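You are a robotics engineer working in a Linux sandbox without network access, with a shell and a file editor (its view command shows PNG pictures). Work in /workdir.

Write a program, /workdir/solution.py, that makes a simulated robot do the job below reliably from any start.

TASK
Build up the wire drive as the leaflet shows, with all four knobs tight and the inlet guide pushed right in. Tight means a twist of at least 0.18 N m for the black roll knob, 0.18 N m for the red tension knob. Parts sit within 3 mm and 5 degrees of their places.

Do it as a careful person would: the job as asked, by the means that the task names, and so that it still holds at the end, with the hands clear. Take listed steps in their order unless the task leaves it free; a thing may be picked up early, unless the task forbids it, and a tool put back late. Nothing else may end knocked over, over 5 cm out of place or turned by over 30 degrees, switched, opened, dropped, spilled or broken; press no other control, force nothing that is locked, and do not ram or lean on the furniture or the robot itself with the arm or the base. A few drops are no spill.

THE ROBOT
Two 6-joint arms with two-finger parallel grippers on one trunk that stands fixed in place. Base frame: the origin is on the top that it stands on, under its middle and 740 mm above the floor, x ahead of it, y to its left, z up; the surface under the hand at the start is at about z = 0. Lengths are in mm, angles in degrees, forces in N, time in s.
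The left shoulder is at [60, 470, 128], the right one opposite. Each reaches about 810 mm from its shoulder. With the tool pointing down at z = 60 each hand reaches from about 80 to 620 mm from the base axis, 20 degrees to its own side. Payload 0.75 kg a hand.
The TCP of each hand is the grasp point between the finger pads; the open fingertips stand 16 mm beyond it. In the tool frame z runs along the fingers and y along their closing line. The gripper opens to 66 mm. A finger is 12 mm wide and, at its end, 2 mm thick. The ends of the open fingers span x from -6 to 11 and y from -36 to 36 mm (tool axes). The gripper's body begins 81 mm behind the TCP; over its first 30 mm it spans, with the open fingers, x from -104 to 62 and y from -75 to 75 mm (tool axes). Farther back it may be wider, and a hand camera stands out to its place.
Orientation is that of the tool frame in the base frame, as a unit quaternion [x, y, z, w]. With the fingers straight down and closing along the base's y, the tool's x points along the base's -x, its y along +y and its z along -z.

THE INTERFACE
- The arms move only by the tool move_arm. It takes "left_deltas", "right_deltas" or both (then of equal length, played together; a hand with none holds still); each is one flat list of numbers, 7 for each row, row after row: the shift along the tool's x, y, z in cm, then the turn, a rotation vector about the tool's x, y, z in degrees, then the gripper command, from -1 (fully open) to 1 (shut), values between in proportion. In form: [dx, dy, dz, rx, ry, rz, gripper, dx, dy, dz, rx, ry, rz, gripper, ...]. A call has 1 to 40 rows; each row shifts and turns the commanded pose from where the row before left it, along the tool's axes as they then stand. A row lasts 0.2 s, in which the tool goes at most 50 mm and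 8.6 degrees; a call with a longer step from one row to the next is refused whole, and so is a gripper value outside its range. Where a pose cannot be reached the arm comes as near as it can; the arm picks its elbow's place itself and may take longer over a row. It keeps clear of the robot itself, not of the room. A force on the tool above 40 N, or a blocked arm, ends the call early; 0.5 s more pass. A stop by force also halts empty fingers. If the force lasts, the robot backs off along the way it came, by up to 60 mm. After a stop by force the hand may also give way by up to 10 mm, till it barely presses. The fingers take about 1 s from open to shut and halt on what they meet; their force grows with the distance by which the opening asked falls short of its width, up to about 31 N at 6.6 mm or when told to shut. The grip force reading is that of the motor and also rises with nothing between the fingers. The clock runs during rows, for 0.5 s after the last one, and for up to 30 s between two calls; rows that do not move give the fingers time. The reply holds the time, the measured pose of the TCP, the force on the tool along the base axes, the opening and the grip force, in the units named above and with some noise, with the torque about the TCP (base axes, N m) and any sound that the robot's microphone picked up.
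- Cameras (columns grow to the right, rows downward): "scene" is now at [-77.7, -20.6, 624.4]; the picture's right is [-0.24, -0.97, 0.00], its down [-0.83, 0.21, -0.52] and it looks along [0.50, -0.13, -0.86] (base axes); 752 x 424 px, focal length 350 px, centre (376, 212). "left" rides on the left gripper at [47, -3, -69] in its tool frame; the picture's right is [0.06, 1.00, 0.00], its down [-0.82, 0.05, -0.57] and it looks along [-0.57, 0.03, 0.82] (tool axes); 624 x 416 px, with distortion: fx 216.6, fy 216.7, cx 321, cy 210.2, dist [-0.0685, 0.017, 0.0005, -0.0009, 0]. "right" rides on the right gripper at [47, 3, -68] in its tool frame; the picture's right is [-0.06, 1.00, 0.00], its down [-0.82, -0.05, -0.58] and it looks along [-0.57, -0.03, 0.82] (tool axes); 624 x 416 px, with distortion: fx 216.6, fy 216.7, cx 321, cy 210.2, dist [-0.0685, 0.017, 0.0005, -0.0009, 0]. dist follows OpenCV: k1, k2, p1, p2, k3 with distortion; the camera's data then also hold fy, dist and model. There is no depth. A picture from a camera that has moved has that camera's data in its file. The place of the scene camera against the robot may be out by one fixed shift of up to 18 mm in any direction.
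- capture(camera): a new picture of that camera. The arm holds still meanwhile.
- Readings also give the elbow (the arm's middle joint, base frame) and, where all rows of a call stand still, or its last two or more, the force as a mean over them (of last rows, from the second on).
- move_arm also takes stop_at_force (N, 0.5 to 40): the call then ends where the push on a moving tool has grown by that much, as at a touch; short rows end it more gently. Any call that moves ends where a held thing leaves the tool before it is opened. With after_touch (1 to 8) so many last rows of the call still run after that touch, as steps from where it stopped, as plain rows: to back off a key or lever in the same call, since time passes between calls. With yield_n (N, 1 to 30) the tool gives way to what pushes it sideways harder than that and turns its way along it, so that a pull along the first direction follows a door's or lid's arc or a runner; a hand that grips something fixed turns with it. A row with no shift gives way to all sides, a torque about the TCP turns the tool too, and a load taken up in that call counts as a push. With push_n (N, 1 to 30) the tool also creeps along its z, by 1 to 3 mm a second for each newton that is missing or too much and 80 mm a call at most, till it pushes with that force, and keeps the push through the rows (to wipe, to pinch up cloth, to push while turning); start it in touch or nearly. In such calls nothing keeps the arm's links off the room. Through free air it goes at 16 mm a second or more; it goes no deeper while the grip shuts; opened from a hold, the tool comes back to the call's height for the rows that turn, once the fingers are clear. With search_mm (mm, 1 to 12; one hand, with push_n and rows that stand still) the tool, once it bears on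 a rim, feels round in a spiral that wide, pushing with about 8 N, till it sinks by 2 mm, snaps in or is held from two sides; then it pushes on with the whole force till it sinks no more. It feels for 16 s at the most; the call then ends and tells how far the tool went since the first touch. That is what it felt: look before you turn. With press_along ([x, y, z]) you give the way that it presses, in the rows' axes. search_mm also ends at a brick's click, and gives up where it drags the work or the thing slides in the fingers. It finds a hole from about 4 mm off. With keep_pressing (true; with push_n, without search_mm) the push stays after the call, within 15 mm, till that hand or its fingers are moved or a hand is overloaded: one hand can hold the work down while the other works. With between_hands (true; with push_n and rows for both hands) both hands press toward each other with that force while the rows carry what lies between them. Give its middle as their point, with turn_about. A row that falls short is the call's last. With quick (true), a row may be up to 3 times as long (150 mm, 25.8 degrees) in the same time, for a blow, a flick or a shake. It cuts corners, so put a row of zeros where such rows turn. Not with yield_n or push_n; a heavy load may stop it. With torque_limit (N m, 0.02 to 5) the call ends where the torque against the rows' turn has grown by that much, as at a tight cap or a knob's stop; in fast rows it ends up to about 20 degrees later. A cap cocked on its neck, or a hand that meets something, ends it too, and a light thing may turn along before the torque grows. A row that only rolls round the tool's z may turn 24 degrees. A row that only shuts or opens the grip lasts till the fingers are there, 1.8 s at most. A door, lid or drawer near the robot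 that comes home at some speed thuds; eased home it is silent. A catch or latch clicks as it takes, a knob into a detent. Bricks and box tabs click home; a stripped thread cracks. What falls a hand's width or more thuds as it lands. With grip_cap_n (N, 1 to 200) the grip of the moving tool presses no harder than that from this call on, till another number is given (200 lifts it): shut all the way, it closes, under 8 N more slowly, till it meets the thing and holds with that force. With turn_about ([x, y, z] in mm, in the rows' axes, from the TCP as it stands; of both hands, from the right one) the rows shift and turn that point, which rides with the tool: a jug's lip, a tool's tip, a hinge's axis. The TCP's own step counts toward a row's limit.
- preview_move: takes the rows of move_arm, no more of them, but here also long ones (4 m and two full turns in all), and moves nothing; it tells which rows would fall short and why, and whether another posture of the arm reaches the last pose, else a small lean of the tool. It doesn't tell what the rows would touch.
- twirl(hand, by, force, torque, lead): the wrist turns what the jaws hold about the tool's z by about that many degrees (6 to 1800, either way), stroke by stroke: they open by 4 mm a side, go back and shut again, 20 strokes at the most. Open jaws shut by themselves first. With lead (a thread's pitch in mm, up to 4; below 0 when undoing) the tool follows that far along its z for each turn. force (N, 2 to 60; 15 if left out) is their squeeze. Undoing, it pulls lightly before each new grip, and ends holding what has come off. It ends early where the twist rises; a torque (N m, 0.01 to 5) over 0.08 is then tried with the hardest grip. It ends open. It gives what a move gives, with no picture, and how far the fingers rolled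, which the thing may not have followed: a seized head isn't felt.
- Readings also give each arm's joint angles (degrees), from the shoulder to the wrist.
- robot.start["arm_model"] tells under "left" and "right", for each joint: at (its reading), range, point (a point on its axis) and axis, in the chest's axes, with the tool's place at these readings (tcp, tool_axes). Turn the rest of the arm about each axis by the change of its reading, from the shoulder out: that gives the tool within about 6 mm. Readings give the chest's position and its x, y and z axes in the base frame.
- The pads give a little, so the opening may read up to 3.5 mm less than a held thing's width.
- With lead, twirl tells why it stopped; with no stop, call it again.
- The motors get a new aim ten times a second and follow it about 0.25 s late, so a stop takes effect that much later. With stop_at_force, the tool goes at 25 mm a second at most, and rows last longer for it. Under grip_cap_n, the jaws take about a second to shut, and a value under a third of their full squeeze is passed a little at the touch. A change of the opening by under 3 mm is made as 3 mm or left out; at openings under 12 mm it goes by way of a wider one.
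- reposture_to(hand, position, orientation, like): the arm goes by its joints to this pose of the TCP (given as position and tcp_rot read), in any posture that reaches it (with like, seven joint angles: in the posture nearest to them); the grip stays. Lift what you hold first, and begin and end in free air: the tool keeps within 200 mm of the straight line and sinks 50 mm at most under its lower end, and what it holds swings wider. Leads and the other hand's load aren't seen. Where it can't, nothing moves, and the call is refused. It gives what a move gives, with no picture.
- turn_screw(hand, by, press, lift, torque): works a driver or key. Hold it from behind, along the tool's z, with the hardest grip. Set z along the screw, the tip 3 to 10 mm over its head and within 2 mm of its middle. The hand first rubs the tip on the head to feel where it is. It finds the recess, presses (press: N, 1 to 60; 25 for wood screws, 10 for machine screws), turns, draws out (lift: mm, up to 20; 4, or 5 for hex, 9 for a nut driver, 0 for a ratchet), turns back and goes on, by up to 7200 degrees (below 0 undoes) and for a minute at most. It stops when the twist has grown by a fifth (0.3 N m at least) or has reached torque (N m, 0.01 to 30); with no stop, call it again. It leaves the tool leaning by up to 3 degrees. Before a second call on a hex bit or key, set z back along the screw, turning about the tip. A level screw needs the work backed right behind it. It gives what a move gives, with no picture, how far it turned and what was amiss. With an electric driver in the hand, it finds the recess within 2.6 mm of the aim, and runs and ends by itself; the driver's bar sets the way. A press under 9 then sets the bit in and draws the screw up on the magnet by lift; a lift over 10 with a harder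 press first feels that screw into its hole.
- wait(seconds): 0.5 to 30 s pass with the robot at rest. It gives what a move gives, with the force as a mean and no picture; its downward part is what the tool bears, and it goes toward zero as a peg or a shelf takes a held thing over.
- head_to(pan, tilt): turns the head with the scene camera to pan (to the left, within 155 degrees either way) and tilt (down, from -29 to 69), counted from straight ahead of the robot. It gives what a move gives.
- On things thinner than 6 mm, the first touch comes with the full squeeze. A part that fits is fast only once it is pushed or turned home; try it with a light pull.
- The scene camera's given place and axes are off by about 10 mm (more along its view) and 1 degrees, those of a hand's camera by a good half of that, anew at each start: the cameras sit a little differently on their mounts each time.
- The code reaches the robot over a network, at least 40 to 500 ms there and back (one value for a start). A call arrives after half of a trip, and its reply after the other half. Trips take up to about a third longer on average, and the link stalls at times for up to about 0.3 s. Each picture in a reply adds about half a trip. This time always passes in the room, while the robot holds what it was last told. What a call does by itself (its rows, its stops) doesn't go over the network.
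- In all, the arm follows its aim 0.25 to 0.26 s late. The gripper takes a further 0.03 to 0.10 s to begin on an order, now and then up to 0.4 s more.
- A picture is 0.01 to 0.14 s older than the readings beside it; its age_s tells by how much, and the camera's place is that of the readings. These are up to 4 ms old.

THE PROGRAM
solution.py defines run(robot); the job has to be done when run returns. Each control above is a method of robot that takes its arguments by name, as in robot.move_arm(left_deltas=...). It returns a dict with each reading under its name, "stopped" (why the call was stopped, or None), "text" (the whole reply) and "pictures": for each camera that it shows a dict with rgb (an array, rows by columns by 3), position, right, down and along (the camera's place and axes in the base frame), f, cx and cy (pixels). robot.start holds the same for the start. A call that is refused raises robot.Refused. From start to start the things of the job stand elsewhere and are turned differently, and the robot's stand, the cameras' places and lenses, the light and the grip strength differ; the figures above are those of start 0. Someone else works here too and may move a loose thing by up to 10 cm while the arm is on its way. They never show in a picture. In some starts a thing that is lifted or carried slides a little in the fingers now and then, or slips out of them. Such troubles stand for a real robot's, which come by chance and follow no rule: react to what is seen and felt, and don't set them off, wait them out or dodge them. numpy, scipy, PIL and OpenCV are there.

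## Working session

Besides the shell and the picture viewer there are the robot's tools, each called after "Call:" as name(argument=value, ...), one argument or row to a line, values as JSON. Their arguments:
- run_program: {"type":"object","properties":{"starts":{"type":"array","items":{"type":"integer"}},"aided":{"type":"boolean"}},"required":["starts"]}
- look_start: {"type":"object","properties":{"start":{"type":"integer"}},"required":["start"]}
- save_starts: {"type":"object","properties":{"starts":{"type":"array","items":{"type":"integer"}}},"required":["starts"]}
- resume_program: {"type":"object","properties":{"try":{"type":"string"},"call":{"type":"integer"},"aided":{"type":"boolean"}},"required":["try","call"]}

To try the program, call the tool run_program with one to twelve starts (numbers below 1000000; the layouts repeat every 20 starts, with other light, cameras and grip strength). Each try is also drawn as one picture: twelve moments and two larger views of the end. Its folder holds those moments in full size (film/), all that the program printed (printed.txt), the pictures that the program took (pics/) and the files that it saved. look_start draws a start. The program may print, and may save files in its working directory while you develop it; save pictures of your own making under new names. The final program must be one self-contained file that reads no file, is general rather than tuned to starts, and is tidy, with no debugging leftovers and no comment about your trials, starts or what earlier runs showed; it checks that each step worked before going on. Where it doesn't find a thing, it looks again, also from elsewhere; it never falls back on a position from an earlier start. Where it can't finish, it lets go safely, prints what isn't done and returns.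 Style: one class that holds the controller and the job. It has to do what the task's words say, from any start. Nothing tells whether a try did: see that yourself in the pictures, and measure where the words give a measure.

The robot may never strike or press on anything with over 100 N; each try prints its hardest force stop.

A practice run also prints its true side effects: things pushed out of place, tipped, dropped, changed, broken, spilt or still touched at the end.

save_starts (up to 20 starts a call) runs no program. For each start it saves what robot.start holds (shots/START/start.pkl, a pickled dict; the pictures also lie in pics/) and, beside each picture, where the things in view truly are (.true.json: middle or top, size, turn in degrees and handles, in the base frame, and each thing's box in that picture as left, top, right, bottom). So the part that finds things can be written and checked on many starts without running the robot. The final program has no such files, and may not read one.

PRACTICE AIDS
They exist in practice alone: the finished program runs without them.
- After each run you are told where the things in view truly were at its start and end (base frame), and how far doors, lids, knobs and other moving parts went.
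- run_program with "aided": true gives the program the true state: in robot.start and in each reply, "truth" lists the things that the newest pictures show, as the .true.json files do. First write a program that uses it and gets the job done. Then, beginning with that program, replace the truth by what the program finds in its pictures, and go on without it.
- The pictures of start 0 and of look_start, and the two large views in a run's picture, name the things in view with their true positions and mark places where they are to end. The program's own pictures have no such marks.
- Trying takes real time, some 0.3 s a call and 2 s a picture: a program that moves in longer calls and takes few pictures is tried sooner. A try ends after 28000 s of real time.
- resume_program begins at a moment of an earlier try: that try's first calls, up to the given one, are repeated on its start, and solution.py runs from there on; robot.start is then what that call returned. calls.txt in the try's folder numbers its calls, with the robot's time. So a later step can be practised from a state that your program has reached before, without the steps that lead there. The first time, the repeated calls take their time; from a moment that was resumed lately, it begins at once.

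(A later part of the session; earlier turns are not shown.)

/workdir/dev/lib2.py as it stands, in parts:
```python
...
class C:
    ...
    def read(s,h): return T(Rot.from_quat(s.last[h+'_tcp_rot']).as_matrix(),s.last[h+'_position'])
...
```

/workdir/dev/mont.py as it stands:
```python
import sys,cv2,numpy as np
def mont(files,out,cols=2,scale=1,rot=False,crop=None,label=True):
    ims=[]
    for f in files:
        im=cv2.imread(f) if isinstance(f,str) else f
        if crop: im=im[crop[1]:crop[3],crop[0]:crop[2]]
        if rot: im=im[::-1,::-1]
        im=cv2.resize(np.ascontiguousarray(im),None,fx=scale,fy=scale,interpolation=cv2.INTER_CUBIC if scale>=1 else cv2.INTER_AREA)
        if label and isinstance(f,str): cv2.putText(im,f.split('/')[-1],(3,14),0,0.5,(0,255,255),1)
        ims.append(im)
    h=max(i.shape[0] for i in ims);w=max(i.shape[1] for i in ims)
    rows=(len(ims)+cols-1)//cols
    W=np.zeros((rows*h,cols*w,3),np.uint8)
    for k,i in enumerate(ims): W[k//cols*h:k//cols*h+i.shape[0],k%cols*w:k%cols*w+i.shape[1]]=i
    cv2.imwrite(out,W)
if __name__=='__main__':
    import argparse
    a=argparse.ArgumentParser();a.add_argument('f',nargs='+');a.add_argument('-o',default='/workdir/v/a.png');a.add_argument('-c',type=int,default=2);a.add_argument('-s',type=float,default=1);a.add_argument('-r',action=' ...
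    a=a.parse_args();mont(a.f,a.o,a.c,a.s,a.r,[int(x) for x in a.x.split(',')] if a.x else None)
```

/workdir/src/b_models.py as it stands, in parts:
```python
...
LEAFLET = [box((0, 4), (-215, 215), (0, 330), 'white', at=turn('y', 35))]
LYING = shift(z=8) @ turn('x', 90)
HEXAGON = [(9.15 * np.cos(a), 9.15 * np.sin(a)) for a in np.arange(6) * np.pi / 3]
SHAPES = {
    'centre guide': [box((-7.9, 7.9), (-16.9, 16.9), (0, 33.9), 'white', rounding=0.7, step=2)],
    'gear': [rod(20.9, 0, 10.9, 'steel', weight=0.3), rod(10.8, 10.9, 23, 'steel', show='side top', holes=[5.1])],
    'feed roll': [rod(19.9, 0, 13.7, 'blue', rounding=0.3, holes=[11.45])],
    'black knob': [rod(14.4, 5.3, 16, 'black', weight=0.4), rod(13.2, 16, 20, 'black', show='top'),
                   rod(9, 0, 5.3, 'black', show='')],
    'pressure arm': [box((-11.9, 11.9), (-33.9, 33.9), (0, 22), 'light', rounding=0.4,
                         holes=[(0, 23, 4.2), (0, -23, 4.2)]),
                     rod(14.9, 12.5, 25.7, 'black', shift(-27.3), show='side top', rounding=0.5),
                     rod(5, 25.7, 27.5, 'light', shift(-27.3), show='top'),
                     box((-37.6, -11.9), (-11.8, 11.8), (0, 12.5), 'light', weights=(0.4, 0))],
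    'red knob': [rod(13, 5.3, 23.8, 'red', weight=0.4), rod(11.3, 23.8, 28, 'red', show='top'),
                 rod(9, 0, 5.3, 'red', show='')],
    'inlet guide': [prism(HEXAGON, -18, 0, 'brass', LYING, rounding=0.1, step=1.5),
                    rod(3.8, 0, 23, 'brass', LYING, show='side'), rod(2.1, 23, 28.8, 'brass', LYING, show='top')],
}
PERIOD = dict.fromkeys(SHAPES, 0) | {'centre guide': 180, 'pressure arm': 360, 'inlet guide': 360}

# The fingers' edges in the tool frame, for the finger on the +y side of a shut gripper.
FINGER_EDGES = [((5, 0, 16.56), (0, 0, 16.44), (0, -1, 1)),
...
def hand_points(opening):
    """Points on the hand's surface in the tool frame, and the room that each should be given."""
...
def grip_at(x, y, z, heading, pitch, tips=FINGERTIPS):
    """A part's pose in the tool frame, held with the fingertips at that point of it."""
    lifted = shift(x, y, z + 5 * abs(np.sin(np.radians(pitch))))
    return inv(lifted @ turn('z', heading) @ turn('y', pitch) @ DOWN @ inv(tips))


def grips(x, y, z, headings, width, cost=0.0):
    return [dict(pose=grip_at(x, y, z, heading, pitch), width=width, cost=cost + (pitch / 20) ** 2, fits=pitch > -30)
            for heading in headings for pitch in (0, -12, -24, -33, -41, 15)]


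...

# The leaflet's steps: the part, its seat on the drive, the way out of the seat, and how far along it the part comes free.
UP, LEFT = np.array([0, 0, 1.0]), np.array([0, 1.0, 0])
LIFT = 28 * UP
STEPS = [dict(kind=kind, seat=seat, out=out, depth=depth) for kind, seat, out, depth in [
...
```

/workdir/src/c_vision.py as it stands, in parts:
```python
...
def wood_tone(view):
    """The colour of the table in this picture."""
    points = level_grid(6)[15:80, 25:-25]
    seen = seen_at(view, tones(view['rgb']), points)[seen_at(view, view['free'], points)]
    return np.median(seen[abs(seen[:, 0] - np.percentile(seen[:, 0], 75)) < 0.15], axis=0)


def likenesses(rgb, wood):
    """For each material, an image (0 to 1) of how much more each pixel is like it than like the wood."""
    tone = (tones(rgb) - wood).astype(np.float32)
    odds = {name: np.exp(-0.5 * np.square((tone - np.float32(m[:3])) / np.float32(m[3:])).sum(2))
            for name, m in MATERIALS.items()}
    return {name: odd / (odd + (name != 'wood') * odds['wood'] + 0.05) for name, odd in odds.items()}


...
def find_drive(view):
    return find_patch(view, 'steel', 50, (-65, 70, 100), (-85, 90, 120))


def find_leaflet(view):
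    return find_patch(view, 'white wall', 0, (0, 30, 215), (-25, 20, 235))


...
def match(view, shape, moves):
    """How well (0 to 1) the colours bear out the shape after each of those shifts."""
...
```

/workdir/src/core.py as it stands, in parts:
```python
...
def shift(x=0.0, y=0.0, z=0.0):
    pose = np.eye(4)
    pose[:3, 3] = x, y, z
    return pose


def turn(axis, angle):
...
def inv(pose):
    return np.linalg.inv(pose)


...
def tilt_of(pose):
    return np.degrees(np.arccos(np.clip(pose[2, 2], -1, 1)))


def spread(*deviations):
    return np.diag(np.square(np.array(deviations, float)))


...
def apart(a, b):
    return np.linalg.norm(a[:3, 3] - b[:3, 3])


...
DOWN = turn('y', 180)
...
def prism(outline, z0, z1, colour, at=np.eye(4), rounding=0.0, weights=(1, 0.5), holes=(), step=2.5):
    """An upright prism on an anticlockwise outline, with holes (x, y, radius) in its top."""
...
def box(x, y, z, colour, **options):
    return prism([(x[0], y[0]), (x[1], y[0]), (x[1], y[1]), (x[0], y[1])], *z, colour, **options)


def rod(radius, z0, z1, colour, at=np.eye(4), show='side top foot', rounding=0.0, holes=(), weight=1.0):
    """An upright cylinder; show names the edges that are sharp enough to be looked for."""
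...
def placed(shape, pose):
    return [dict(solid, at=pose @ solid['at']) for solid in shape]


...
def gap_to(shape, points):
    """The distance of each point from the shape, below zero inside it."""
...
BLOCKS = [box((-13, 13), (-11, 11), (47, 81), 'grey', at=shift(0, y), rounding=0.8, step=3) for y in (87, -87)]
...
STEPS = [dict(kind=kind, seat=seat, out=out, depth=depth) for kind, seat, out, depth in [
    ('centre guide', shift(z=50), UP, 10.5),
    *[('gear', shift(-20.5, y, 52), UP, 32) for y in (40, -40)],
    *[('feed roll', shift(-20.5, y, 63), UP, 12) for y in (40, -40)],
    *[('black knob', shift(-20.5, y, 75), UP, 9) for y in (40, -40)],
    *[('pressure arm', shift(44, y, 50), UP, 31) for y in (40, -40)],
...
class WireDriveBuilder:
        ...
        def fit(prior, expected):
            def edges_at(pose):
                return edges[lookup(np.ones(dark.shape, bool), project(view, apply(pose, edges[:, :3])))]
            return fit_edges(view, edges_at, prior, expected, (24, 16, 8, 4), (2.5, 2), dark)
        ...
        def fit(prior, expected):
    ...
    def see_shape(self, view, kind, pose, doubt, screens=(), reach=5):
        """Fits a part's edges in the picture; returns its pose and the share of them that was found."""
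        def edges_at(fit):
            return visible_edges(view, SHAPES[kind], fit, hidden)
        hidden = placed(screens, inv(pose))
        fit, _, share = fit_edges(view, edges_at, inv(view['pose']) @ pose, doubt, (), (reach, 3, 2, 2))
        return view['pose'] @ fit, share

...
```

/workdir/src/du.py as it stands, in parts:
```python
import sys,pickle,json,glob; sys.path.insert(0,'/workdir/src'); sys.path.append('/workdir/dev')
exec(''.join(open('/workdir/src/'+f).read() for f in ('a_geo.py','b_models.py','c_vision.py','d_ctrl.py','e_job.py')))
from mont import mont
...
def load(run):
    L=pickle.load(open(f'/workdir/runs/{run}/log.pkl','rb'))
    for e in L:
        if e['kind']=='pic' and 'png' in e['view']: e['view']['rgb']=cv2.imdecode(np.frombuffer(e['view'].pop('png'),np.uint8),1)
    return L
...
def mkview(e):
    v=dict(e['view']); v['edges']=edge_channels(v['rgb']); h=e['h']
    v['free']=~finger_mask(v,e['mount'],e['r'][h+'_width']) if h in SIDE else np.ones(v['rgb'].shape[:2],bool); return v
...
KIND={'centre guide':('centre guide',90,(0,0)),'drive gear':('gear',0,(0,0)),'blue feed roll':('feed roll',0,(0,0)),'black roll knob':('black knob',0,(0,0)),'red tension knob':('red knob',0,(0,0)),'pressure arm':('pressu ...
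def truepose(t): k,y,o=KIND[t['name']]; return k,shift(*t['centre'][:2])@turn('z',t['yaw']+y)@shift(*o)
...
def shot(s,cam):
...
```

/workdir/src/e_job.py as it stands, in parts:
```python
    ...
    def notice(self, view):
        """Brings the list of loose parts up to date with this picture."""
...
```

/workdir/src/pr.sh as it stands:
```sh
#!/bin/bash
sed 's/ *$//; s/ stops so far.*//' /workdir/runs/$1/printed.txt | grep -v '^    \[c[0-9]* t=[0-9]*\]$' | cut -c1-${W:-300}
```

View /workdir/start0/pics/000_scene.png

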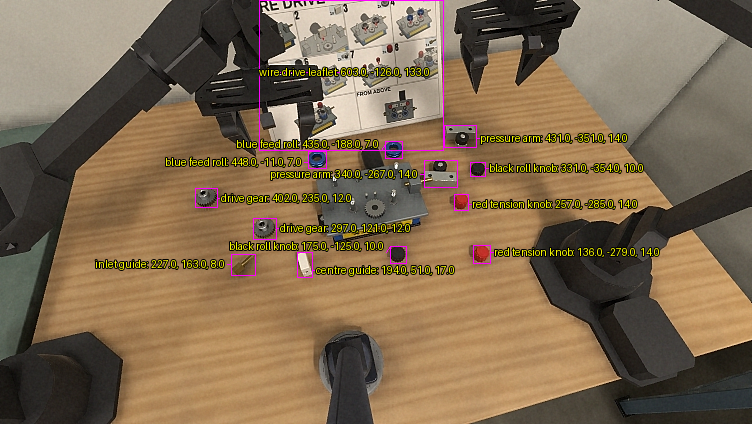

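View /workdir/v/a.png

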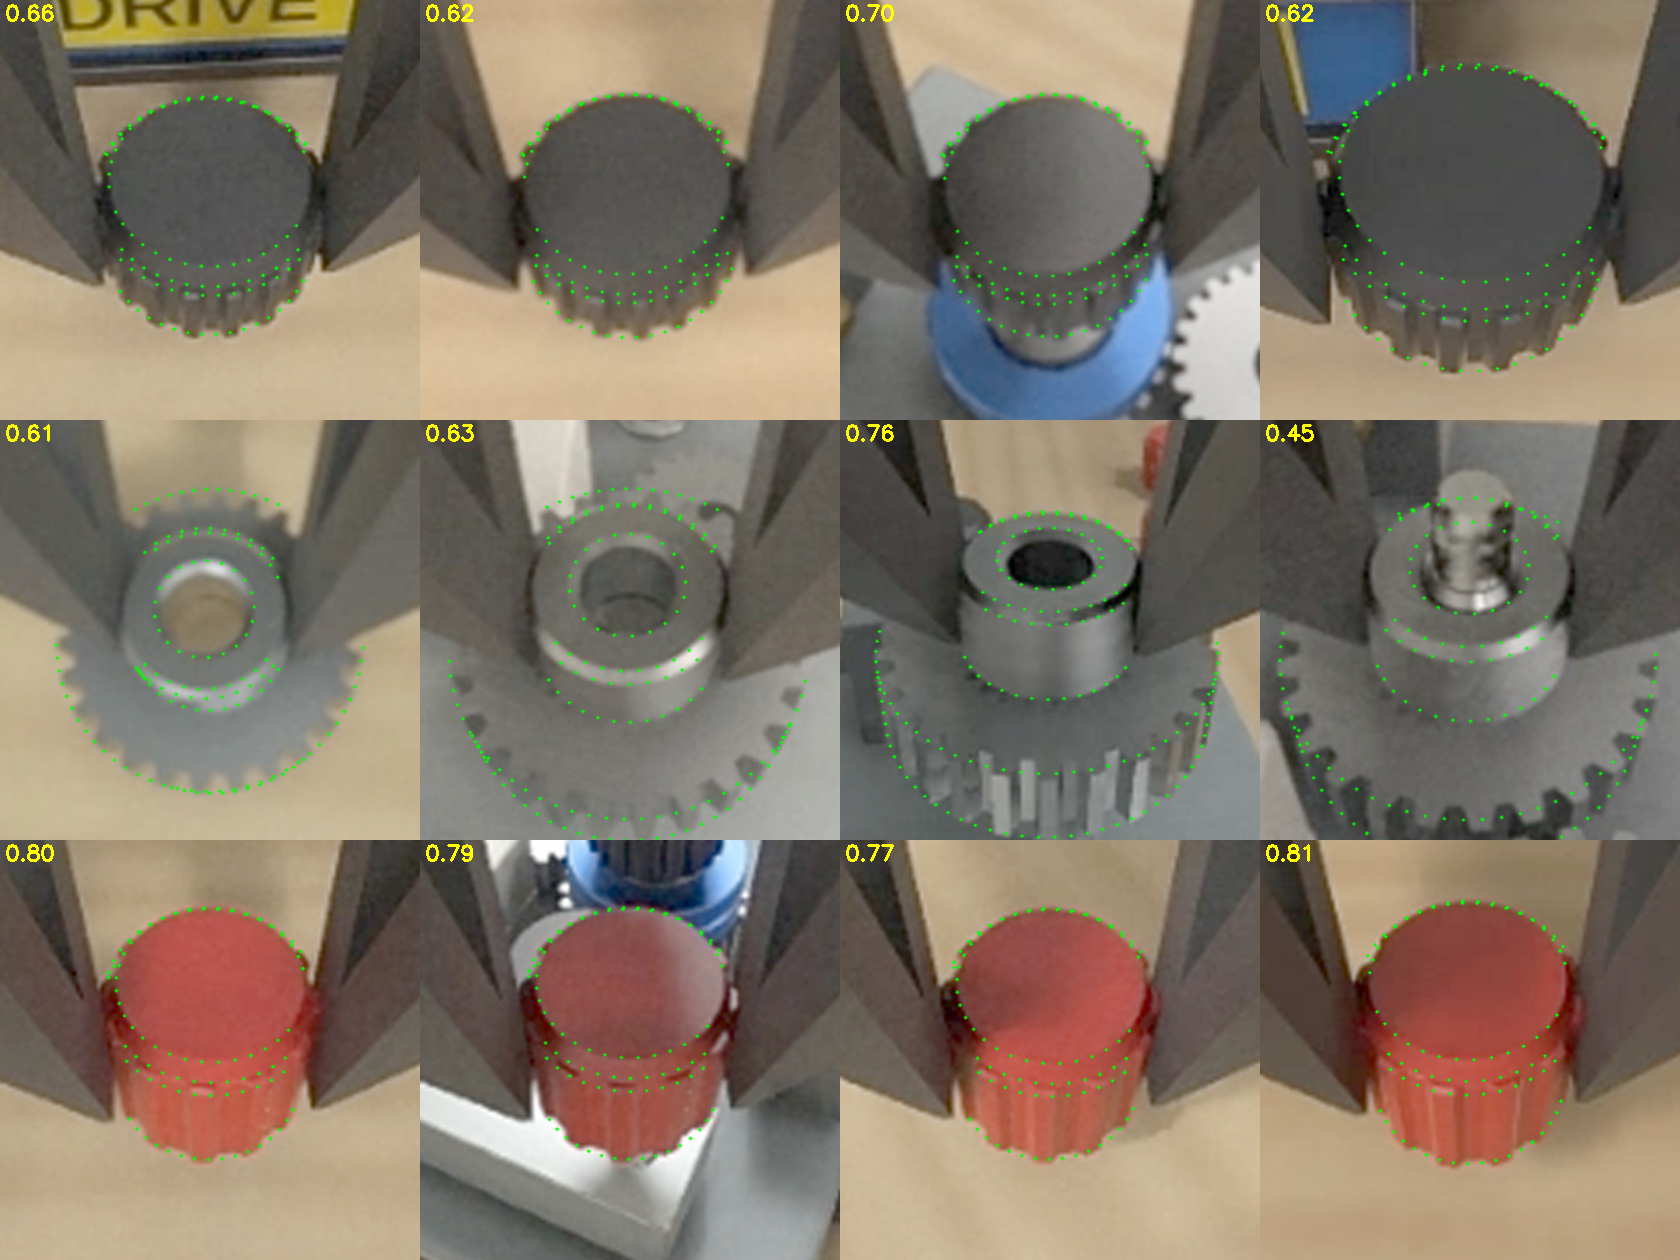

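```bash
cd /workdir; W=230 src/pr.sh 015_start13 | cut -c1-230 | head -230
```

```text
   #3 drive left 0.72 innov [10.91 13.89 -0.29  1.8  -3.4  -2.3 ] W [283.51 -54.97  -0.01  -1.12]
   #12 drive right 0.84 innov [  9.02 -13.41  -2.25  -2.81  -0.28  -1.81] W [293.95 -51.3   -1.01   0.1 ]
  #20 == STEP centre guide [ 0.  0. 50.] t=130
  #20 plan left cost 1.4 fit tilt 12 [232.5  126.6   34.89] [296.59 -49.57  83.58]
  #21 loose centre guide score 0.61 share 0.99 [232.32 126.79  -0.73] 4
  #21 at grasp [-0.32 -0.66 -0.03  0.36 -0.1   0.3 ]
  #22 held centre guide share 0.94 [-0.11  0.21  0.19  0.16  0.61  0.09] w 14.8
  #23 held centre guide share 0.99 [ 0.17 -0.02 -0.17  0.17 -0.1   0.19] w 14.8
  #24 held centre guide share 0.95 [ 0.17 -0.    0.    0.15 -0.52 -0.  ] w 14.8
  #24 lined [-0.04  0.84 12.25  0.08  0.   -0.01] 0.8
  #24 lined [ 2.21 -0.01 12.34 -0.25 -0.16 -0.11] 2.2
  #24 lined [ 0.39 -0.24 12.73 -0.08  0.01 -0.09] 0.5
    [c91 t=184] the left: [0.6, 0.4, 0.1]
  #25 held centre guide share 1.00 [ 0.13 -0.04 -0.01  0.04 -0.16  0.  ] w 14.8
  #25 pressed [ 0.57  0.38  0.37  1.29 -0.74 -1.79] [-8.9, 9.1, 9.7]
  #25 eased [ 0.64 -0.53  0.43  0.7  -1.07 -1.13] [-5.5, 0.0, -3.7]
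  #26 SEATED (0.73, 0.92)
  #26 == STEP gear [-20.5  40.   52. ] t=189
  #26 plan left cost 0.0 fit tilt 0 [287.4 210.5  29. ] [275.87 -13.13  79.67]
  #27 loose gear score 0.82 share 0.74 [279.57 210.5   -0.26] 0
  #27 at grasp [ 0.17 -0.12  0.49  0.03 -0.02  0.17]
  #28 held gear share 0.74 [-0.04  0.    0.08 -0.1  -0.39  0.  ] w 21.1
  #29 held gear share 0.58 [-0.12 -0.    0.39 -0.18  0.17 -0.01] w 21.1
  #30 held gear share 0.61 [ 0.01  0.   -0.08 -0.09 -0.07  0.  ] w 21.1
  #30 lined [ 0.16  0.42 32.79 -0.06  0.06  0.07] 0.4
    [c117 t=236] the left: [0.2, 0.5, -0.9]
  #31 held gear share 0.56 [ 0.01  0.05 -0.68  0.05  0.61  0.02] w 21.1
  #31 pressed [-0.54  0.2   0.71 -0.22 -0.78  0.33] [-4.5, 6.2, 8.5]
  #31 eased [-0.69  0.2   0.82 -0.38 -0.46  0.22] [-2.7, 2.8, 1.9]
  #32 SEATED (0.37, 0.49)
  #32 == STEP gear [-20.5 -40.   52. ] t=241
  #32 plan left cost 3.9 fit tilt 24 [ 155.05 -123.45   30.99] [276.91 -86.19  81.67]
  #33 loose gear score 0.73 share 0.78 [ 155.33 -125.29   -0.09] 0
  #33 at grasp [-0.25 -0.44  0.79  0.22 -0.06  0.11]
  #34 held gear share 0.77 [-0.07 -0.02  0.29 -0.07 -0.28  0.08] w 21.1
  #35 held gear share 0.77 [ 0.02 -0.    0.17 -0.11  0.14  0.11] w 21.0
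  #36 held gear share 0.78 [ 0.02 -0.05  0.02  0.02 -0.16  0.01] w 21.0
  #36 lined [ 0.01  0.21 32.23  0.19 -0.1   0.28] 0.2
    [c171 t=273] row 2 (left hand): SANK the left: [-0.1, 0.9, -22.3]
  #37 held gear share 0.47 [-0.03  0.12 -0.26  0.18  2.13 -0.26] w 20.9
  #37 pressed [-1.6   0.14  0.82  0.12  1.42  0.5 ] [0.7, -1.3, 2.8]
  #37 eased [-1.55  0.13  0.86  0.09  1.33  0.33] [0.8, -2.8, 3.9]
  #38 SEATED (0.06, 0.49)
  #38 == STEP feed roll [-20.5  40.   63. ] t=278
  #38 plan left cost 1.6 fit tilt 12 [514.55 253.59  20.39] [275.56  -9.67  82.1 ]
  #39 loose feed roll score 0.77 share 0.88 [516.72 254.74  -0.69] 0
  #39 at grasp [ 0.38 -1.64  0.31  0.42  0.09 -0.2 ]
  #40 held feed roll share 0.87 [-0.12  0.04  0.07 -0.08 -0.85  0.04] w 39.1
  #41 held feed roll share 0.89 [-0.02  0.14  0.16  0.23 -0.14 -0.11] w 39.1
  #42 held feed roll share 0.88 [ 0.01  0.07 -0.07  0.15 -0.07 -0.07] w 39.1
  #42 lined [ 0.15 -0.43 14.14 -0.1  -0.    0.01] 0.5
    [c200 t=332] the left: [0.7, 1.1, -0.7]
  #43 held feed roll share 0.80 [-0.32 -0.12 -0.79 -0.3   1.21  0.14] w 39.1
  #43 pressed [ 0.59  0.79 -0.51 -0.34 -0.89 -0.9 ] [-5.9, 3.2, 6.9]
  #43 eased [ 0.03  0.46 -0.72 -0.37 -0.64 -1.08] [-3.0, -2.9, 3.0]
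  #44 SEATED (-0.73, 0.87)
  #44 == STEP feed roll [-20.5 -40.   63. ] t=338
  #44 plan left cost 3.4 fit tilt 24 [ 78.98 109.93  20.99] [276.88 -86.36  82.85]
  #45 loose feed roll score 0.76 share 0.91 [ 74.02 108.38  -0.73] 0
  #45 at grasp [-0.31  0.64 -1.01 -0.18 -0.    0.17]
  #46 held feed roll share 0.82 [ 0.42 -0.06  0.12 -0.18 -0.76  0.22] w 39.1
  #47 held feed roll share 0.88 [ 0.13  0.05  0.19 -0.09 -0.4   0.06] w 39.1
  #48 held feed roll share 0.90 [ 0.01 -0.01 -0.01  0.03  0.   -0.02] w 39.1
  #48 lined [ 1.03 -0.83 14.85  0.32 -0.05 -0.47] 1.3
  #48 lined [ 0.06 -1.12 12.7  -0.13 -0.01 -0.29] 1.1
  #48 lined [-0.31 -0.37 12.01 -0.3   0.12 -0.34] 0.5
    [c232 t=391] the left: [-0.3, -0.1, -1.8]
  #49 held feed roll share 0.71 [ 0.08 -0.2  -1.78 -0.21  0.09  0.33] w 38.6
  #49 pressed [ 1.12  0.44 -1.42  0.36 -1.4  -0.63] [2.4, -8.4, 7.4]
  #49 eased [ 0.29 -0.07 -1.62  0.22 -1.27 -0.82] [-1.8, -5.1, -1.8]
  #50 SEATED (-1.17, 0.88)
  #50 == STEP black knob [-20.5  40.   75. ] t=396
  #50 plan right cost 5.0 STAGE tilt 0 [ 234.5 -276.    25.5] [ 185.  -100.    25.5]
  #51 loose black knob score 0.80 share 0.51 [ 233.81 -275.03   -0.19] 0
  #51 at grasp [ 0.2   0.43  0.32 -0.18  0.3   0.23]
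  #52 held black knob share 0.56 [-0.09  0.08  0.97  0.02 -0.5   0.  ] w 28.4
  #53 held black knob share 0.50 [-0.12  0.05  0.22  0.01 -0.33  0.  ] w 28.4
  #53 set down [ 0.21 -0.3  -1.23 -0.21 -0.15 -0.2 ]
  #54 loose black knob score 0.79 share 0.51 [ 185.43 -100.26   -0.21] 0
  #54 plan right cost 0.0 fit tilt 0 [ 287.  -327.5   25.5] [275.56  -9.9   99.32]
  #55 loose black knob score 0.79 share 0.50 [ 284.73 -325.61   -0.17] 0
  #55 at grasp [ 0.49 -0.01 -0.75  0.19  0.21 -0.01]
  #56 held black knob share 0.55 [-0.38  0.05  0.85 -0.03 -0.54 -0.01] w 28.3
  #57 held black knob share 0.61 [ 0.07 -0.06 -0.36  0.05 -1.45  0.01] w 28.0
  #58 held black knob share 0.61 [ 0.03 -0.02  0.12 -0.   -0.8   0.  ] w 28.0
  #58 lined [ 0.05 -0.34 10.79 -0.21  0.38  0.21] 0.3
    [c310 t=489] the right: [0.3, 0.2, -1.4]
  #59 held black knob share 0.48 [-0.93 -0.05 -0.75  0.04 -0.6   0.01] w 28.0
  #59 pressed [-0.34 -0.28  6.78 -0.7   0.12  1.02] [2.3, 5.0, 10.0]
  #59 first [-0.03  0.64  5.11  2.29  0.36 45.29] -0.056703662274891646
  #60   seen (5.27, 0.39) [ 1.94  1.18  0.33 -0.23  0.52 -0.41]
  #60 stroke 0 roll 165 twist -0.03 [4.0, 9.5, 0.3] 28.6 9.5
  #61   seen (4.26, 0.44) [-0.71  0.26 -0.53 -0.26  0.35  0.01]
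  #61 stroke 1 roll 165 twist -0.04 [1.3, 4.9, -0.7] 28.6 10.1
  #62   seen (3.0, 0.38) [-0.02 -0.05  1.59 -0.03 -0.31  0.  ]
  #62 stroke 2 roll 165 twist -0.03 [-3.9, -6.3, -0.3] 28.6 8.2
  #63   seen (2.19, 0.41) [-0.03  0.12 -0.49  0.17  0.3  -0.24]
  #63 stroke 3 roll 165 twist -0.07 [3.5, 5.5, -0.6] 28.6 8.5
  #64   seen (0.3, 0.37) [-0.49  0.18 -2.3  -0.1   0.55 -0.  ]
  #64 stroke 4 roll 165 twist -0.03 [2.8, 6.5, 0.0] 28.6 8.6
  #65   seen (-0.35, 0.51) [ 0.78  0.32 -0.28  0.06  0.25  0.1 ]
    [c351 t=573] row 11 (right hand): the torque grew by the amount asked
  #65 stroke 5 roll 34 twist 0.13 [0.0, 1.4, 0.3] 29.0 6.8
  #65 free twist -0.00
  #65 tighten [[-27.6, -23.9, -20.1, -16.5, -12.7, -9.2, -5.5, -1.4, 2.6, 6.7, 12.1, 15.5, 18.7, 22.8, 27.5, 32.8, 36.7, 40.0, 43.8, 50.2, 54.1, 57.3], [0.21, 0.31, 0.31, 0.35, 0.4, 0.44, 0.51, 0.51, 0.56, 0.48, 0.31, 0.35, 0.44, 
  #66 SEATED (-0.8, 0.46)
  #66 == STEP black knob [-20.5 -40.   75. ] t=615
  #66 plan right cost 0.0 fit tilt 0 [ 185.43 -100.26   25.29] [276.39 -89.58  99.22]
  #67 loose black knob score 0.80 share 0.52 [ 185.65 -100.02   -0.14] 0
  #67 at grasp [-0.47  0.18  0.56 -0.2  -0.01  0.11]
  #68 held black knob share 0.53 [-0.02  0.06  1.06  0.06 -0.41  0.  ] w 28.3
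  #69 held black knob share 0.66 [ 0.69 -0.01 -0.38  0.04 -1.36 -0.  ] w 28.3
  #70 held black knob share 0.60 [ 0.03  0.04  0.19 -0.06 -1.07  0.  ] w 28.3
  #70 lined [-0.31  0.01  8.09 -0.13 -0.21 -0.16] 0.3
    [c403 t=660] the right: [0.2, 0.2, -1.5]
  #71 held black knob share 0.52 [-0.11 -0.14 -0.77  0.07 -0.47 -0.01] w 28.0
  #71 pressed [-0.2   0.27  7.28  0.33 -0.79 -1.1 ] [3.7, -1.1, 11.0]
  #71 first [-0.41  0.4   5.23  2.84 -0.74 46.38] -0.03349576907427067
  #72   seen (6.11, 0.42) [-1.15  0.38 -0.28  0.05 -0.25 -0.15]
  #72 stroke 0 roll 165 twist -0.03 [-4.3, -7.6, -0.1] 28.6 9.0
  #73   seen (4.86, 0.39) [ 0.22 -0.17  0.43 -0.02 -0.09  0.01]
  #73 stroke 1 roll 165 twist -0.00 [-2.1, -4.6, 0.4] 28.6 8.1
  #74   seen (3.57, 0.39) [-0.36  0.05 -1.03 -0.07  0.01 -0.11]
  #74 stroke 2 roll 165 twist -0.09 [3.4, 6.5, -3.2] 28.6 8.6
  #75   seen (2.69, 0.4) [-0.08 -0.71  0.82  0.13 -0.39 -0.25]
  #75 stroke 3 roll 165 twist -0.01 [-3.6, -6.2, -0.1] 28.6 8.1
  #76   seen (1.5, 0.48) [-0.31  1.16 -0.73 -0.32 -0.25  0.09]
  #76 stroke 4 roll 164 twist -0.07 [-4.1, -4.7, 0.1] 28.6 9.1
  #77   seen (0.18, 0.5) [-0.1  -0.33  1.3   0.18 -0.25 -0.09]
  #77 stroke 5 roll 165 twist -0.01 [-1.7, -3.9, 0.5] 28.6 8.7
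  #78   seen (-0.79, 0.38) [-2.04  0.97  1.09 -0.57 -0.25  0.15]
    [c461 t=762] row 3 (right hand): the torque grew by the amount asked
  #78 stroke 6 roll -147 twist 0.06 [-0.9, -0.8, -0.4] 29.4 10.4
  #78 free twist 0.00
  #78 tighten [[-27.5, -23.8, -20.0, -16.4, -12.8, -9.3, -5.5, -1.2, 3.5, 7.9, 11.3, 14.6, 18.1, 22.3, 28.9, 32.0, 36.0, 37.8, 41.3, 44.7, 48.4, 57.5], [0.15, 0.24, 0.28, 0.3, 0.37, 0.44, 0.45, 0.46, 0.34, 0.24, 0.36, 0.44, 0.54, 
  #79 SEATED (-0.66, 0.48)
  #79 == STEP pressure arm [44. 40. 50.] t=803
  #79 plan right cost 1.5 fit tilt 0 [ 439.78 -382.25   21.5 ] [339.95 -30.79  70.61]
  #80 loose pressure arm score 0.74 share 0.97 [ 460.77 -388.95    0.66] -109
  #80 at grasp [ 1.18 -0.33  0.04 -0.04  0.29  0.09]
  #81 held pressure arm share 0.90 [-1.91 -0.09 -0.78 -0.07  0.2   0.82] w 23.7
  #82 held pressure arm share 0.85 [-0.06  0.06 -0.15 -0.04  0.26  0.08] w 23.7
  #83 held pressure arm share 0.92 [-0.17  0.08  0.28 -0.16 -0.22  0.05] w 23.7
  #83 lined [-0.89  0.08 34.67  0.25  0.13  0.  ] 0.9
  #83 lined [ 1.3   0.46 32.57  0.24 -0.35  0.  ] 1.4
  #83 lined [ 0.74 -0.32 31.83 -0.   -0.1  -0.32] 0.8
    [c519 t=844] row 2 (right hand): SANK the right: [0.2, -1.0, -5.2]
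  #84 held pressure arm share 0.48 [ 1.28  0.3  -1.2  -0.1  -0.47  0.41] w 23.7
  #84 pressed [ 0.5  -2.56 27.    0.39 -0.09  0.05] [-1.1, -3.2, -2.3]
  #85 held pressure arm share 0.69 [ 0.14 -0.07 -0.2   0.12 -4.78 -0.67] w 23.7
  #85 worked 5 [ 0.28 -1.17 29.15  5.33 -0.09  0.74] [-0.1, -1.1, 4.7]
  #86 held pressure arm share 0.92 [-0.41 -0.08  1.35 -0.06 -2.   -0.19] w 23.7
  #86 worked 10 [ 0.23 -0.17 28.7   7.32  0.02  0.94] [-1.8, -3.6, 12.2]
  #86 eased [ 0.13 -0.27 28.59  7.32  0.02  0.94] [0.7, 2.4, 3.8]
  #87 SEATED (1.49, 0.79)
  #87 == STEP pressure arm [ 44. -40.  50.] t=856
  #87 plan right cost 2.1 fit tilt 12 [ 345.53 -200.85   22.89] [340.18 -64.2   72.  ]
  #88 loose pressure arm score 0.72 share 0.87 [ 368.86 -209.32    0.48] 72
  #88 at grasp [-0.77 -0.93 -0.77  0.26 -0.29  0.15]
  #89 held pressure arm share 0.29 [-0.9   0.1   0.48 -0.15  0.28 -1.26] w 23.7
Traceback (most recent call last):
  File "solution.py", line 1372, in run
    try: experiment(b)
         ~~~~~~~~~~^^^
  File "solution.py", line 1376, in experiment
    def experiment(b): b.build()
                       ~~~~~~~^^
  File "solution.py", line 1302, in build
    self.carry_on(0)
    ~~~~~~~~~~~~~^^^
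  File "solution.py", line 1307, in carry_on
    self.install(step)
    ~~~~~~~~~~~~^^^^^^
  File "solution.py", line 1364, in install
    s.snap([x is step for x in STEPS].index(True)); return super().install(step)
                                                           ~~~~~~~~~~~~~~~^^^^^^
  File "solution.py", line 1297, in install
    raise RuntimeError('still held %s' % self.width(plan['hand']))
RuntimeError: still held 23.7

END
```

```bash
cd /workdir/src && cp e_job.py ../dev/e_job_015.py && python - <<'EOF'
import re
s=open('b_models.py').read()
old=s[s.index("SHAPES = {"):s.index("PERIOD =")]
new='''SHAPES = {
    'centre guide': [box((-7.9, 7.9), (-16.9, 16.9), (0, 33.9), 'white', rounding=0.7, step=2)],
    'gear': [rod(21.1, 0, 10.9, 'steel', weight=0.3), rod(10.85, 10.9, 22, 'steel', holes=[5.1]),
             rod(9.87, 22, 23, 'steel', show='top', holes=[6.1])],
    'feed roll': [rod(19.9, 0, 13.7, 'blue', rounding=0.3, holes=[11.45])],
    'black knob': [rod(14.4, 4.9, 16.9, 'black', weight=0.4), rod(13.7, 16.9, 17.9, 'black', show='top', weight=0.5),
                   rod(12.25, 17.9, 20, 'black', show='top'), rod(9, 0, 4.9, 'black', show='')],
    'pressure arm': [box((-11.9, 11.9), (-33.9, 33.9), (0, 22), 'light', rounding=0.4,
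                         holes=[(0, 23, 4.2), (0, -23, 4.2)]),
                     rod(14.9, 12.5, 25.7, 'black', shift(-27.3), show='side top', rounding=0.5),
                     rod(5, 25.7, 27.5, 'light', shift(-27.3), show='top'),
                     box((-37.6, -11.9), (-11.8, 11.8), (0, 12.5), 'light', weights=(0.4, 0))],
    'red knob': [rod(13, 5.3, 23.85, 'red', weight=0.4), rod(12.55, 23.85, 26.05, 'red', show='top', weight=0.5),
                 rod(11.1, 26.05, 28, 'red', show='top'), rod(9, 0, 5.3, 'red', show='')],
    'inlet guide': [prism(HEXAGON, -18, 0, 'brass', LYING, rounding=0.1, step=1.5),
                    rod(3.8, 0, 23, 'brass', LYING, show='side'), rod(2.1, 23, 28.8, 'brass', LYING, show='top')],
}
'''
s=s.replace(old,new)
old=s[s.index("def grips("):s.index("# The leaflet's steps")]
new='''def grips(x, y, z, headings, width, cost=0.0, fits=True):
    return [dict(pose=grip_at(x, y, z, heading, pitch), width=width, cost=cost + (pitch / 20) ** 2,
                 fits=fits and -30 < pitch < 20)
            for heading in headings for pitch in (0, -12, -24, -33, -41, 15, 28, 40)]


def knob_grips(z, width):
    """A knob is screwed on only when it is held on the axis of the wrist."""
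    on_axis = dict(pose=grip_at(0, 0, z, 0, 0, shift(z=16.5)), width=width, cost=0, fits=True)
    return [on_axis] + grips(0, 0, z - 1, [0], width, fits=False)


def clear_of_hand(kind, grip):
    return gap_to(placed(SHAPES[kind], grip['pose']), hand_points(grip['width'] + 13)[0]).min() > 1.5


# The ways to hold each part: its pose in the tool frame, its width there, a cost, and whether it can be fitted so.
GRIPS = {'centre guide': grips(0, 0, 17, [90], 15.8) + grips(0, 0, 17, [0], 33.8, 0.5),
         'gear': grips(0, 0, 12.5, [0], 21.6),
         'feed roll': grips(0, 0, 2.5, [0], 39.8),
         'black knob': knob_grips(8, 28.8),
         'pressure arm': (grips(0, 28, 5, [90, 270], 23.8) + grips(0, -28, 5, [90, 270], 23.8)
                          + grips(-27.3, 0, 14, [0, 180], 29.8, 2, fits=False)),
         'red knob': knob_grips(9, 26),
         'inlet guide': grips(0, 11.5, 2.5, [90, 270], 18.3) + grips(0, -5.4, 2.5, [0, 180], 46.8, 3, fits=False)}
GRIPS = {kind: [grip for grip in ways if clear_of_hand(kind, grip)] for kind, ways in GRIPS.items()}

'''
s=s.replace(old,new).replace("LIFT = 28 * UP","LIFT = 35 * UP")
s=s.replace("""'inlet guide': 360}
""","""'inlet guide': 360}
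ROLLED_INLET = placed(SHAPES['inlet guide'], LYING @ turn('z', 30) @ inv(LYING))
""")
open('b_models.py','w').write(s)
EOF
cat > t.py <<'EOF'
from du import *
for k,g in GRIPS.items():
    print(k,len(g),[(round(tilt_of(x['pose']@DOWN)),x['fits']*1, round(gap_to(placed(SHAPES[k], x['pose']), hand_points(x['width'] + 13)[0]).min(),1)) for x in g])
# scene detection check
import time
res={}; fp=0; t0=time.time()
for s in range(0,60,2):
    v,th=shot(s,'scene'); v['like']=likenesses(v['rgb'],wood_tone(v)); D=find_drive(v)[0]; Lf=find_leaflet(v)[0]
    class R: start={}
    b=WireDriveBuilder(R); b.state[:4]=D[0,3]+2,D[1,3],0,0; b.leaflet=placed(LEAFLET,Lf); b.notice(v)
    used=set()
    for t in th:
        k,P=truepose(t); m=[i for i,p in enumerate(b.loose) if p['kind']==k and apart(p['pose'],P)<15]
        res.setdefault(k,[]).append(b.loose[m[0]]['score'] if m else 0); used|=set(m)
    allt=[t for t in json.load(open(f'/workdir/shots/{s}/pics/000_scene.true.json'))['things'] if t['name'] in KIND]
    for i,p in enumerate(b.loose):
        if i not in used and not any(truepose(t)[0]==p['kind'] and apart(truepose(t)[1],p['pose'])<15 for t in allt): print('FP',s,p['kind'],p['pose'][:2,3],round(p['score'],2))
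for k,r in res.items(): print(k,len(r),np.sort(r)[:8],np.median(r).round(2))
print(time.time()-t0)
EOF
python t.py
```

```text
centre guide 16 [(0, 1, 6.5), (12, 1, 6.5), (24, 1, 6.5), (33, 0, 6.5), (41, 0, 6.5), (15, 1, 6.5), (28, 0, 6.5), (40, 0, 6.5), (0, 1, 6.5), (12, 1, 6.5), (24, 1, 6.5), (33, 0, 6.5), (41, 0, 6.5), (15, 1, 6.5), (28, 0, 6.5), (40, 0, 6.5)]
gear 8 [(0, 1, 1.6), (12, 1, 1.6), (24, 1, 1.6), (33, 0, 1.6), (41, 0, 1.6), (15, 1, 1.6), (28, 0, 1.6), (40, 0, 1.7)]
feed roll 8 [(0, 1, 6.5), (12, 1, 6.5), (24, 1, 6.5), (33, 0, 6.5), (41, 0, 6.5), (15, 1, 6.5), (28, 0, 6.5), (40, 0, 6.5)]
black knob 9 [(0, 1, 6.6), (0, 0, 6.5), (12, 0, 6.5), (24, 0, 6.5), (33, 0, 6.5), (41, 0, 6.5), (15, 0, 6.5), (28, 0, 6.5), (40, 0, 6.5)]
pressure arm 33 [(0, 1, 4.3), (15, 1, 6.5), (28, 0, 6.5), (40, 0, 6.5), (0, 1, 1.8), (12, 1, 6.0), (24, 1, 6.5), (33, 0, 6.5), (41, 0, 6.5), (0, 1, 1.8), (12, 1, 6.0), (24, 1, 6.5), (33, 0, 6.5), (41, 0, 6.5), (0, 1, 4.3), (15, 1, 6.5), (28, 0, 6.5), (40, 0, 6.5), (0, 0, 6.5), (12, 0, 6.5), (24, 0, 6.5), (33, 0, 6.5), (41, 0, 6.5), (15, 0, 4.3), (28, 0, 1.6), (0, 0, 6.5), (12, 0, 6.5), (24, 0, 4.3), (33, 0, 2.6), (41, 0, 1.6), (15, 0, 6.5), (28, 0, 6.5), (40, 0, 6.5)]
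red knob 9 [(0, 1, 6.6), (0, 0, 6.5), (12, 0, 6.5), (24, 0, 6.5), (33, 0, 6.5), (41, 0, 6.5), (15, 0, 6.5), (28, 0, 6.5), (40, 0, 6.5)]
inlet guide 32 [(0, 1, 6.5), (12, 1, 6.0), (24, 1, 6.4), (33, 0, 5.7), (41, 0, 6.1), (15, 1, 6.0), (28, 0, 6.0), (40, 0, 6.1), (0, 1, 6.5), (12, 1, 6.0), (24, 1, 6.4), (33, 0, 5.7), (41, 0, 6.1), (15, 1, 6.0), (28, 0, 6.0), (40, 0, 6.1), (0, 0, 6.5), (12, 0, 6.5), (24, 0, 6.5), (33, 0, 6.5), (41, 0, 6.5), (15, 0, 6.5), (28, 0, 6.5), (40, 0, 6.5), (0, 0, 6.5), (12, 0, 6.5), (24, 0, 6.5), (33, 0, 6.5), (41, 0, 6.5), (15, 0, 6.5), (28, 0, 6.5), (40, 0, 6.5)]
FP 8 black knob [530.  -2.] 0.49
FP 16 black knob [555. 362.] 0.48
FP 28 black knob [ 529.5 -112. ] 0.54
FP 38 black knob [ 536.  -334.5] 0.54
FP 48 black knob [ 518. -111.] 0.51
FP 48 black knob [519.5  27.5] 0.47
FP 52 black knob [ 545.5 -366. ] 0.46
centre guide 30 [0.71 0.8  0.8  0.81 0.82 0.83 0.83 0.84] 0.86
inlet guide 30 [0.65 0.67 0.67 0.68 0.68 0.71 0.71 0.72] 0.75
gear 60 [0.52 0.53 0.53 0.69 0.7  0.71 0.72 0.72] 0.77
feed roll 60 [0.47 0.5  0.52 0.53 0.54 0.54 0.54 0.55] 0.67
pressure arm 60 [0.49 0.51 0.53 0.72 0.73 0.74 0.75 0.75] 0.81
black knob 60 [0.51 0.52 0.54 0.55 0.55 0.57 0.57 0.57] 0.66
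red knob 60 [0.5  0.52 0.54 0.55 0.58 0.59 0.62 0.62] 0.69
82.45538759231567
```

```bash
cd /workdir/src && cat > t.py <<'EOF'
from du import *
import zlib
# seated / absent shares with the refined models
def seated(b,v,drive,step,fitted):
    doubt = spread(*(0.3 + 2 * step['out']), 0.3, 0.3, 0.3)
    fits = [b.see_shape(v, step['kind'], drive @ shift(*step['out'] * gap) @ step['seat'], doubt, placed(fitted + BLOCKS, drive), 4) for gap in np.arange(0, step['depth'], 3.5)]
    pose, share = max(fits, key=lambda fit: fit[1])
    v['clear']=v['free']
    return round((inv(drive @ step['seat']) @ pose)[:3, 3] @ step['out'], 1), round(share, 2), round(match(v,placed(SHAPES[step['kind']],pose),np.zeros((1,3)))[0],2)
class R: start={}
b=WireDriveBuilder(R)
out={}
for run in ['015_start0','015_start1','015_start3','015_start13']:
    L=load(run); k=-1
    for e in L:
        if e['kind']=='snap': k=e['label']
        if e['kind']=='pic' and k>=0 and 'drive' in e:
            h=e['h']; held=e['held'][h]
            st=STEPS[k]
            if held is None or ('knob' in st['kind'] and e['r'][h+'_width']>held['width']+4):
                v=mkview(e); v['pose']=e['cam']; v['like']=likenesses(v['rgb'],e['wood'])
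                fitted=sum([placed(SHAPES[s['kind']],s['seat']) for s in STEPS[:k]],[])
                out.setdefault(st['kind'],[[],[]])[0].append(seated(b,v,e['drive'],st,fitted))
                if k<11 and held is None:
                    out.setdefault(STEPS[k+1]['kind'],[[],[]])[1].append(seated(b,v,e['drive'],STEPS[k+1],fitted+placed(SHAPES[st['kind']],st['seat'])))
for k,(a,c) in out.items(): print(k,'\n  there',a,'\n  absent',c)
EOF
python t.py
```

```text
centre guide 
  there [(-0.4, 0.9, 0.07), (0.1, 0.96, 0.06), (-0.3, 0.96, 0.06), (0.7, 0.91, 0.11)] 
  absent []
gear 
  there [(2.1, 0.65, 0.11), (0.3, 0.5, 0.06), (-0.1, 0.62, 0.1), (0.5, 0.53, 0.0), (0.1, 0.71, 0.08), (0.1, 0.68, 0.01), (-0.1, 0.61, 0.09), (0.1, 0.6, 0.0)] 
  absent [(4.1, 0.25, 0.0), (1.4, 0.15, 0.0), (-2.5, 0.09, 0.08), (0.7, 0.17, 0.02), (14.9, 0.16, 0.12), (1.5, 0.22, 0.03), (25.8, 0.2, 0.3), (28.7, 0.22, 0.13)]
feed roll 
  there [(-1.1, 0.93, 0.05), (-0.9, 0.93, 0.0), (-0.6, 0.96, 0.1), (-0.7, 0.83, 0.0), (-0.8, 0.9, 0.12), (-1.0, 0.9, 0.0), (-0.7, 0.9, 0.08), (-1.2, 0.89, 0.03)] 
  absent [(9.6, 0.18, 0.0), (7.2, 0.26, 0.07), (-0.0, 0.0, 0.0), (0.1, 0.23, 0.08), (10.5, 0.38, 0.0), (-0.4, 0.32, 0.08), (-0.0, 0.0, 0.0), (-0.0, 0.3, 0.09)]
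black knob 
  there [(6.9, 0.68, 0.15), (5.8, 0.67, 0.16), (4.5, 0.71, 0.12), (3.5, 0.7, 0.13), (2.3, 0.7, 0.16), (1.2, 0.7, 0.16), (0.2, 0.78, 0.0), (7.3, 0.75, 0.14), (6.2, 0.69, 0.16), (5.1, 0.69, 0.15), (3.8, 0.69, 0.13), (2.7, 0.7, 0.14), (1.7, 0.74, 0.17), (0.3, 0.59, 0.01), (7.1, 0.58, 0.25), (6.0, 0.6, 0.19), (4.9, 0.58, 0.21), (3.9, 0.54, 0.23), (2.5, 0.53, 0.18), (1.3, 0.58, 0.21), (0.8, 0.62, 0.04), (7.3, 0.55, 0.27), (6.2, 0.58, 0.27), (5.1, 0.62, 0.27), (3.7, 0.54, 0.25), (2.8, 0.59, 0.16), (1.5, 0.58, 0.21), (0.5, 0.6, 0.2), (0.7, 0.61, 0.01), (6.4, 0.57, 0.21), (5.6, 0.57, 0.2), (4.5, 0.55, 0.22), (3.4, 0.54, 0.2), (1.8, 0.55, 0.16), (1.1, 0.67, 0.16), (0.5, 0.52, 0.14), (7.4, 0.6, 0.27), (6.2, 0.65, 0.28), (5.2, 0.68, 0.24), (3.8, 0.63, 0.26), (3.0, 0.67, 0.22), (1.7, 0.65, 0.22), (0.6, 0.61, 0.18), (0.4, 0.54, 0.11)] 
  absent [(-1.4, 0.22, 0.05), (4.0, 0.27, 0.08), (0.3, 0.17, 0.06), (2.4, 0.24, 0.04), (0.3, 0.18, 0.0), (-0.0, 0.0, 0.0), (-0.0, 0.21, 0.01)]
pressure arm 
  there [(0.7, 0.81, 0.19), (1.1, 0.83, 0.27), (1.5, 0.77, 0.18), (0.0, 0.86, 0.13), (1.6, 0.78, 0.16)] 
  absent [(-0.0, 0.0, 0.0), (2.9, 0.21, 0.17), (-0.0, 0.0, 0.0), (-0.1, 0.17, 0.15), (-0.0, 0.0, 0.0), (3.1, 0.19, 0.16)]
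red knob 
  there [(7.0, 0.67, 0.07), (5.9, 0.72, 0.06), (4.6, 0.74, 0.07), (3.6, 0.74, 0.07), (2.4, 0.72, 0.06), (1.2, 0.73, 0.06), (-0.5, 0.74, 0.06), (0.3, 0.65, 0.41), (6.5, 0.75, 0.11), (6.5, 0.78, 0.13), (6.4, 0.59, 0.3), (6.5, 0.71, 0.3), (6.0, 0.69, 0.0), (6.3, 0.66, 0.0), (5.5, 0.63, 0.0), (4.8, 0.6, 0.0), (5.3, 0.66, 0.3), (4.5, 0.67, 0.0), (4.3, 0.7, 0.3), (3.7, 0.62, 0.31), (3.4, 0.77, 0.0)] 
  absent [(0.0, 0.0, 0.0), (2.7, 0.09, 0.05), (0.1, 0.07, 0.0)]
inlet guide 
  there [(1.2, 0.52, 0.01)] 
  absent [(4.8, 0.14, 0.0)]
```

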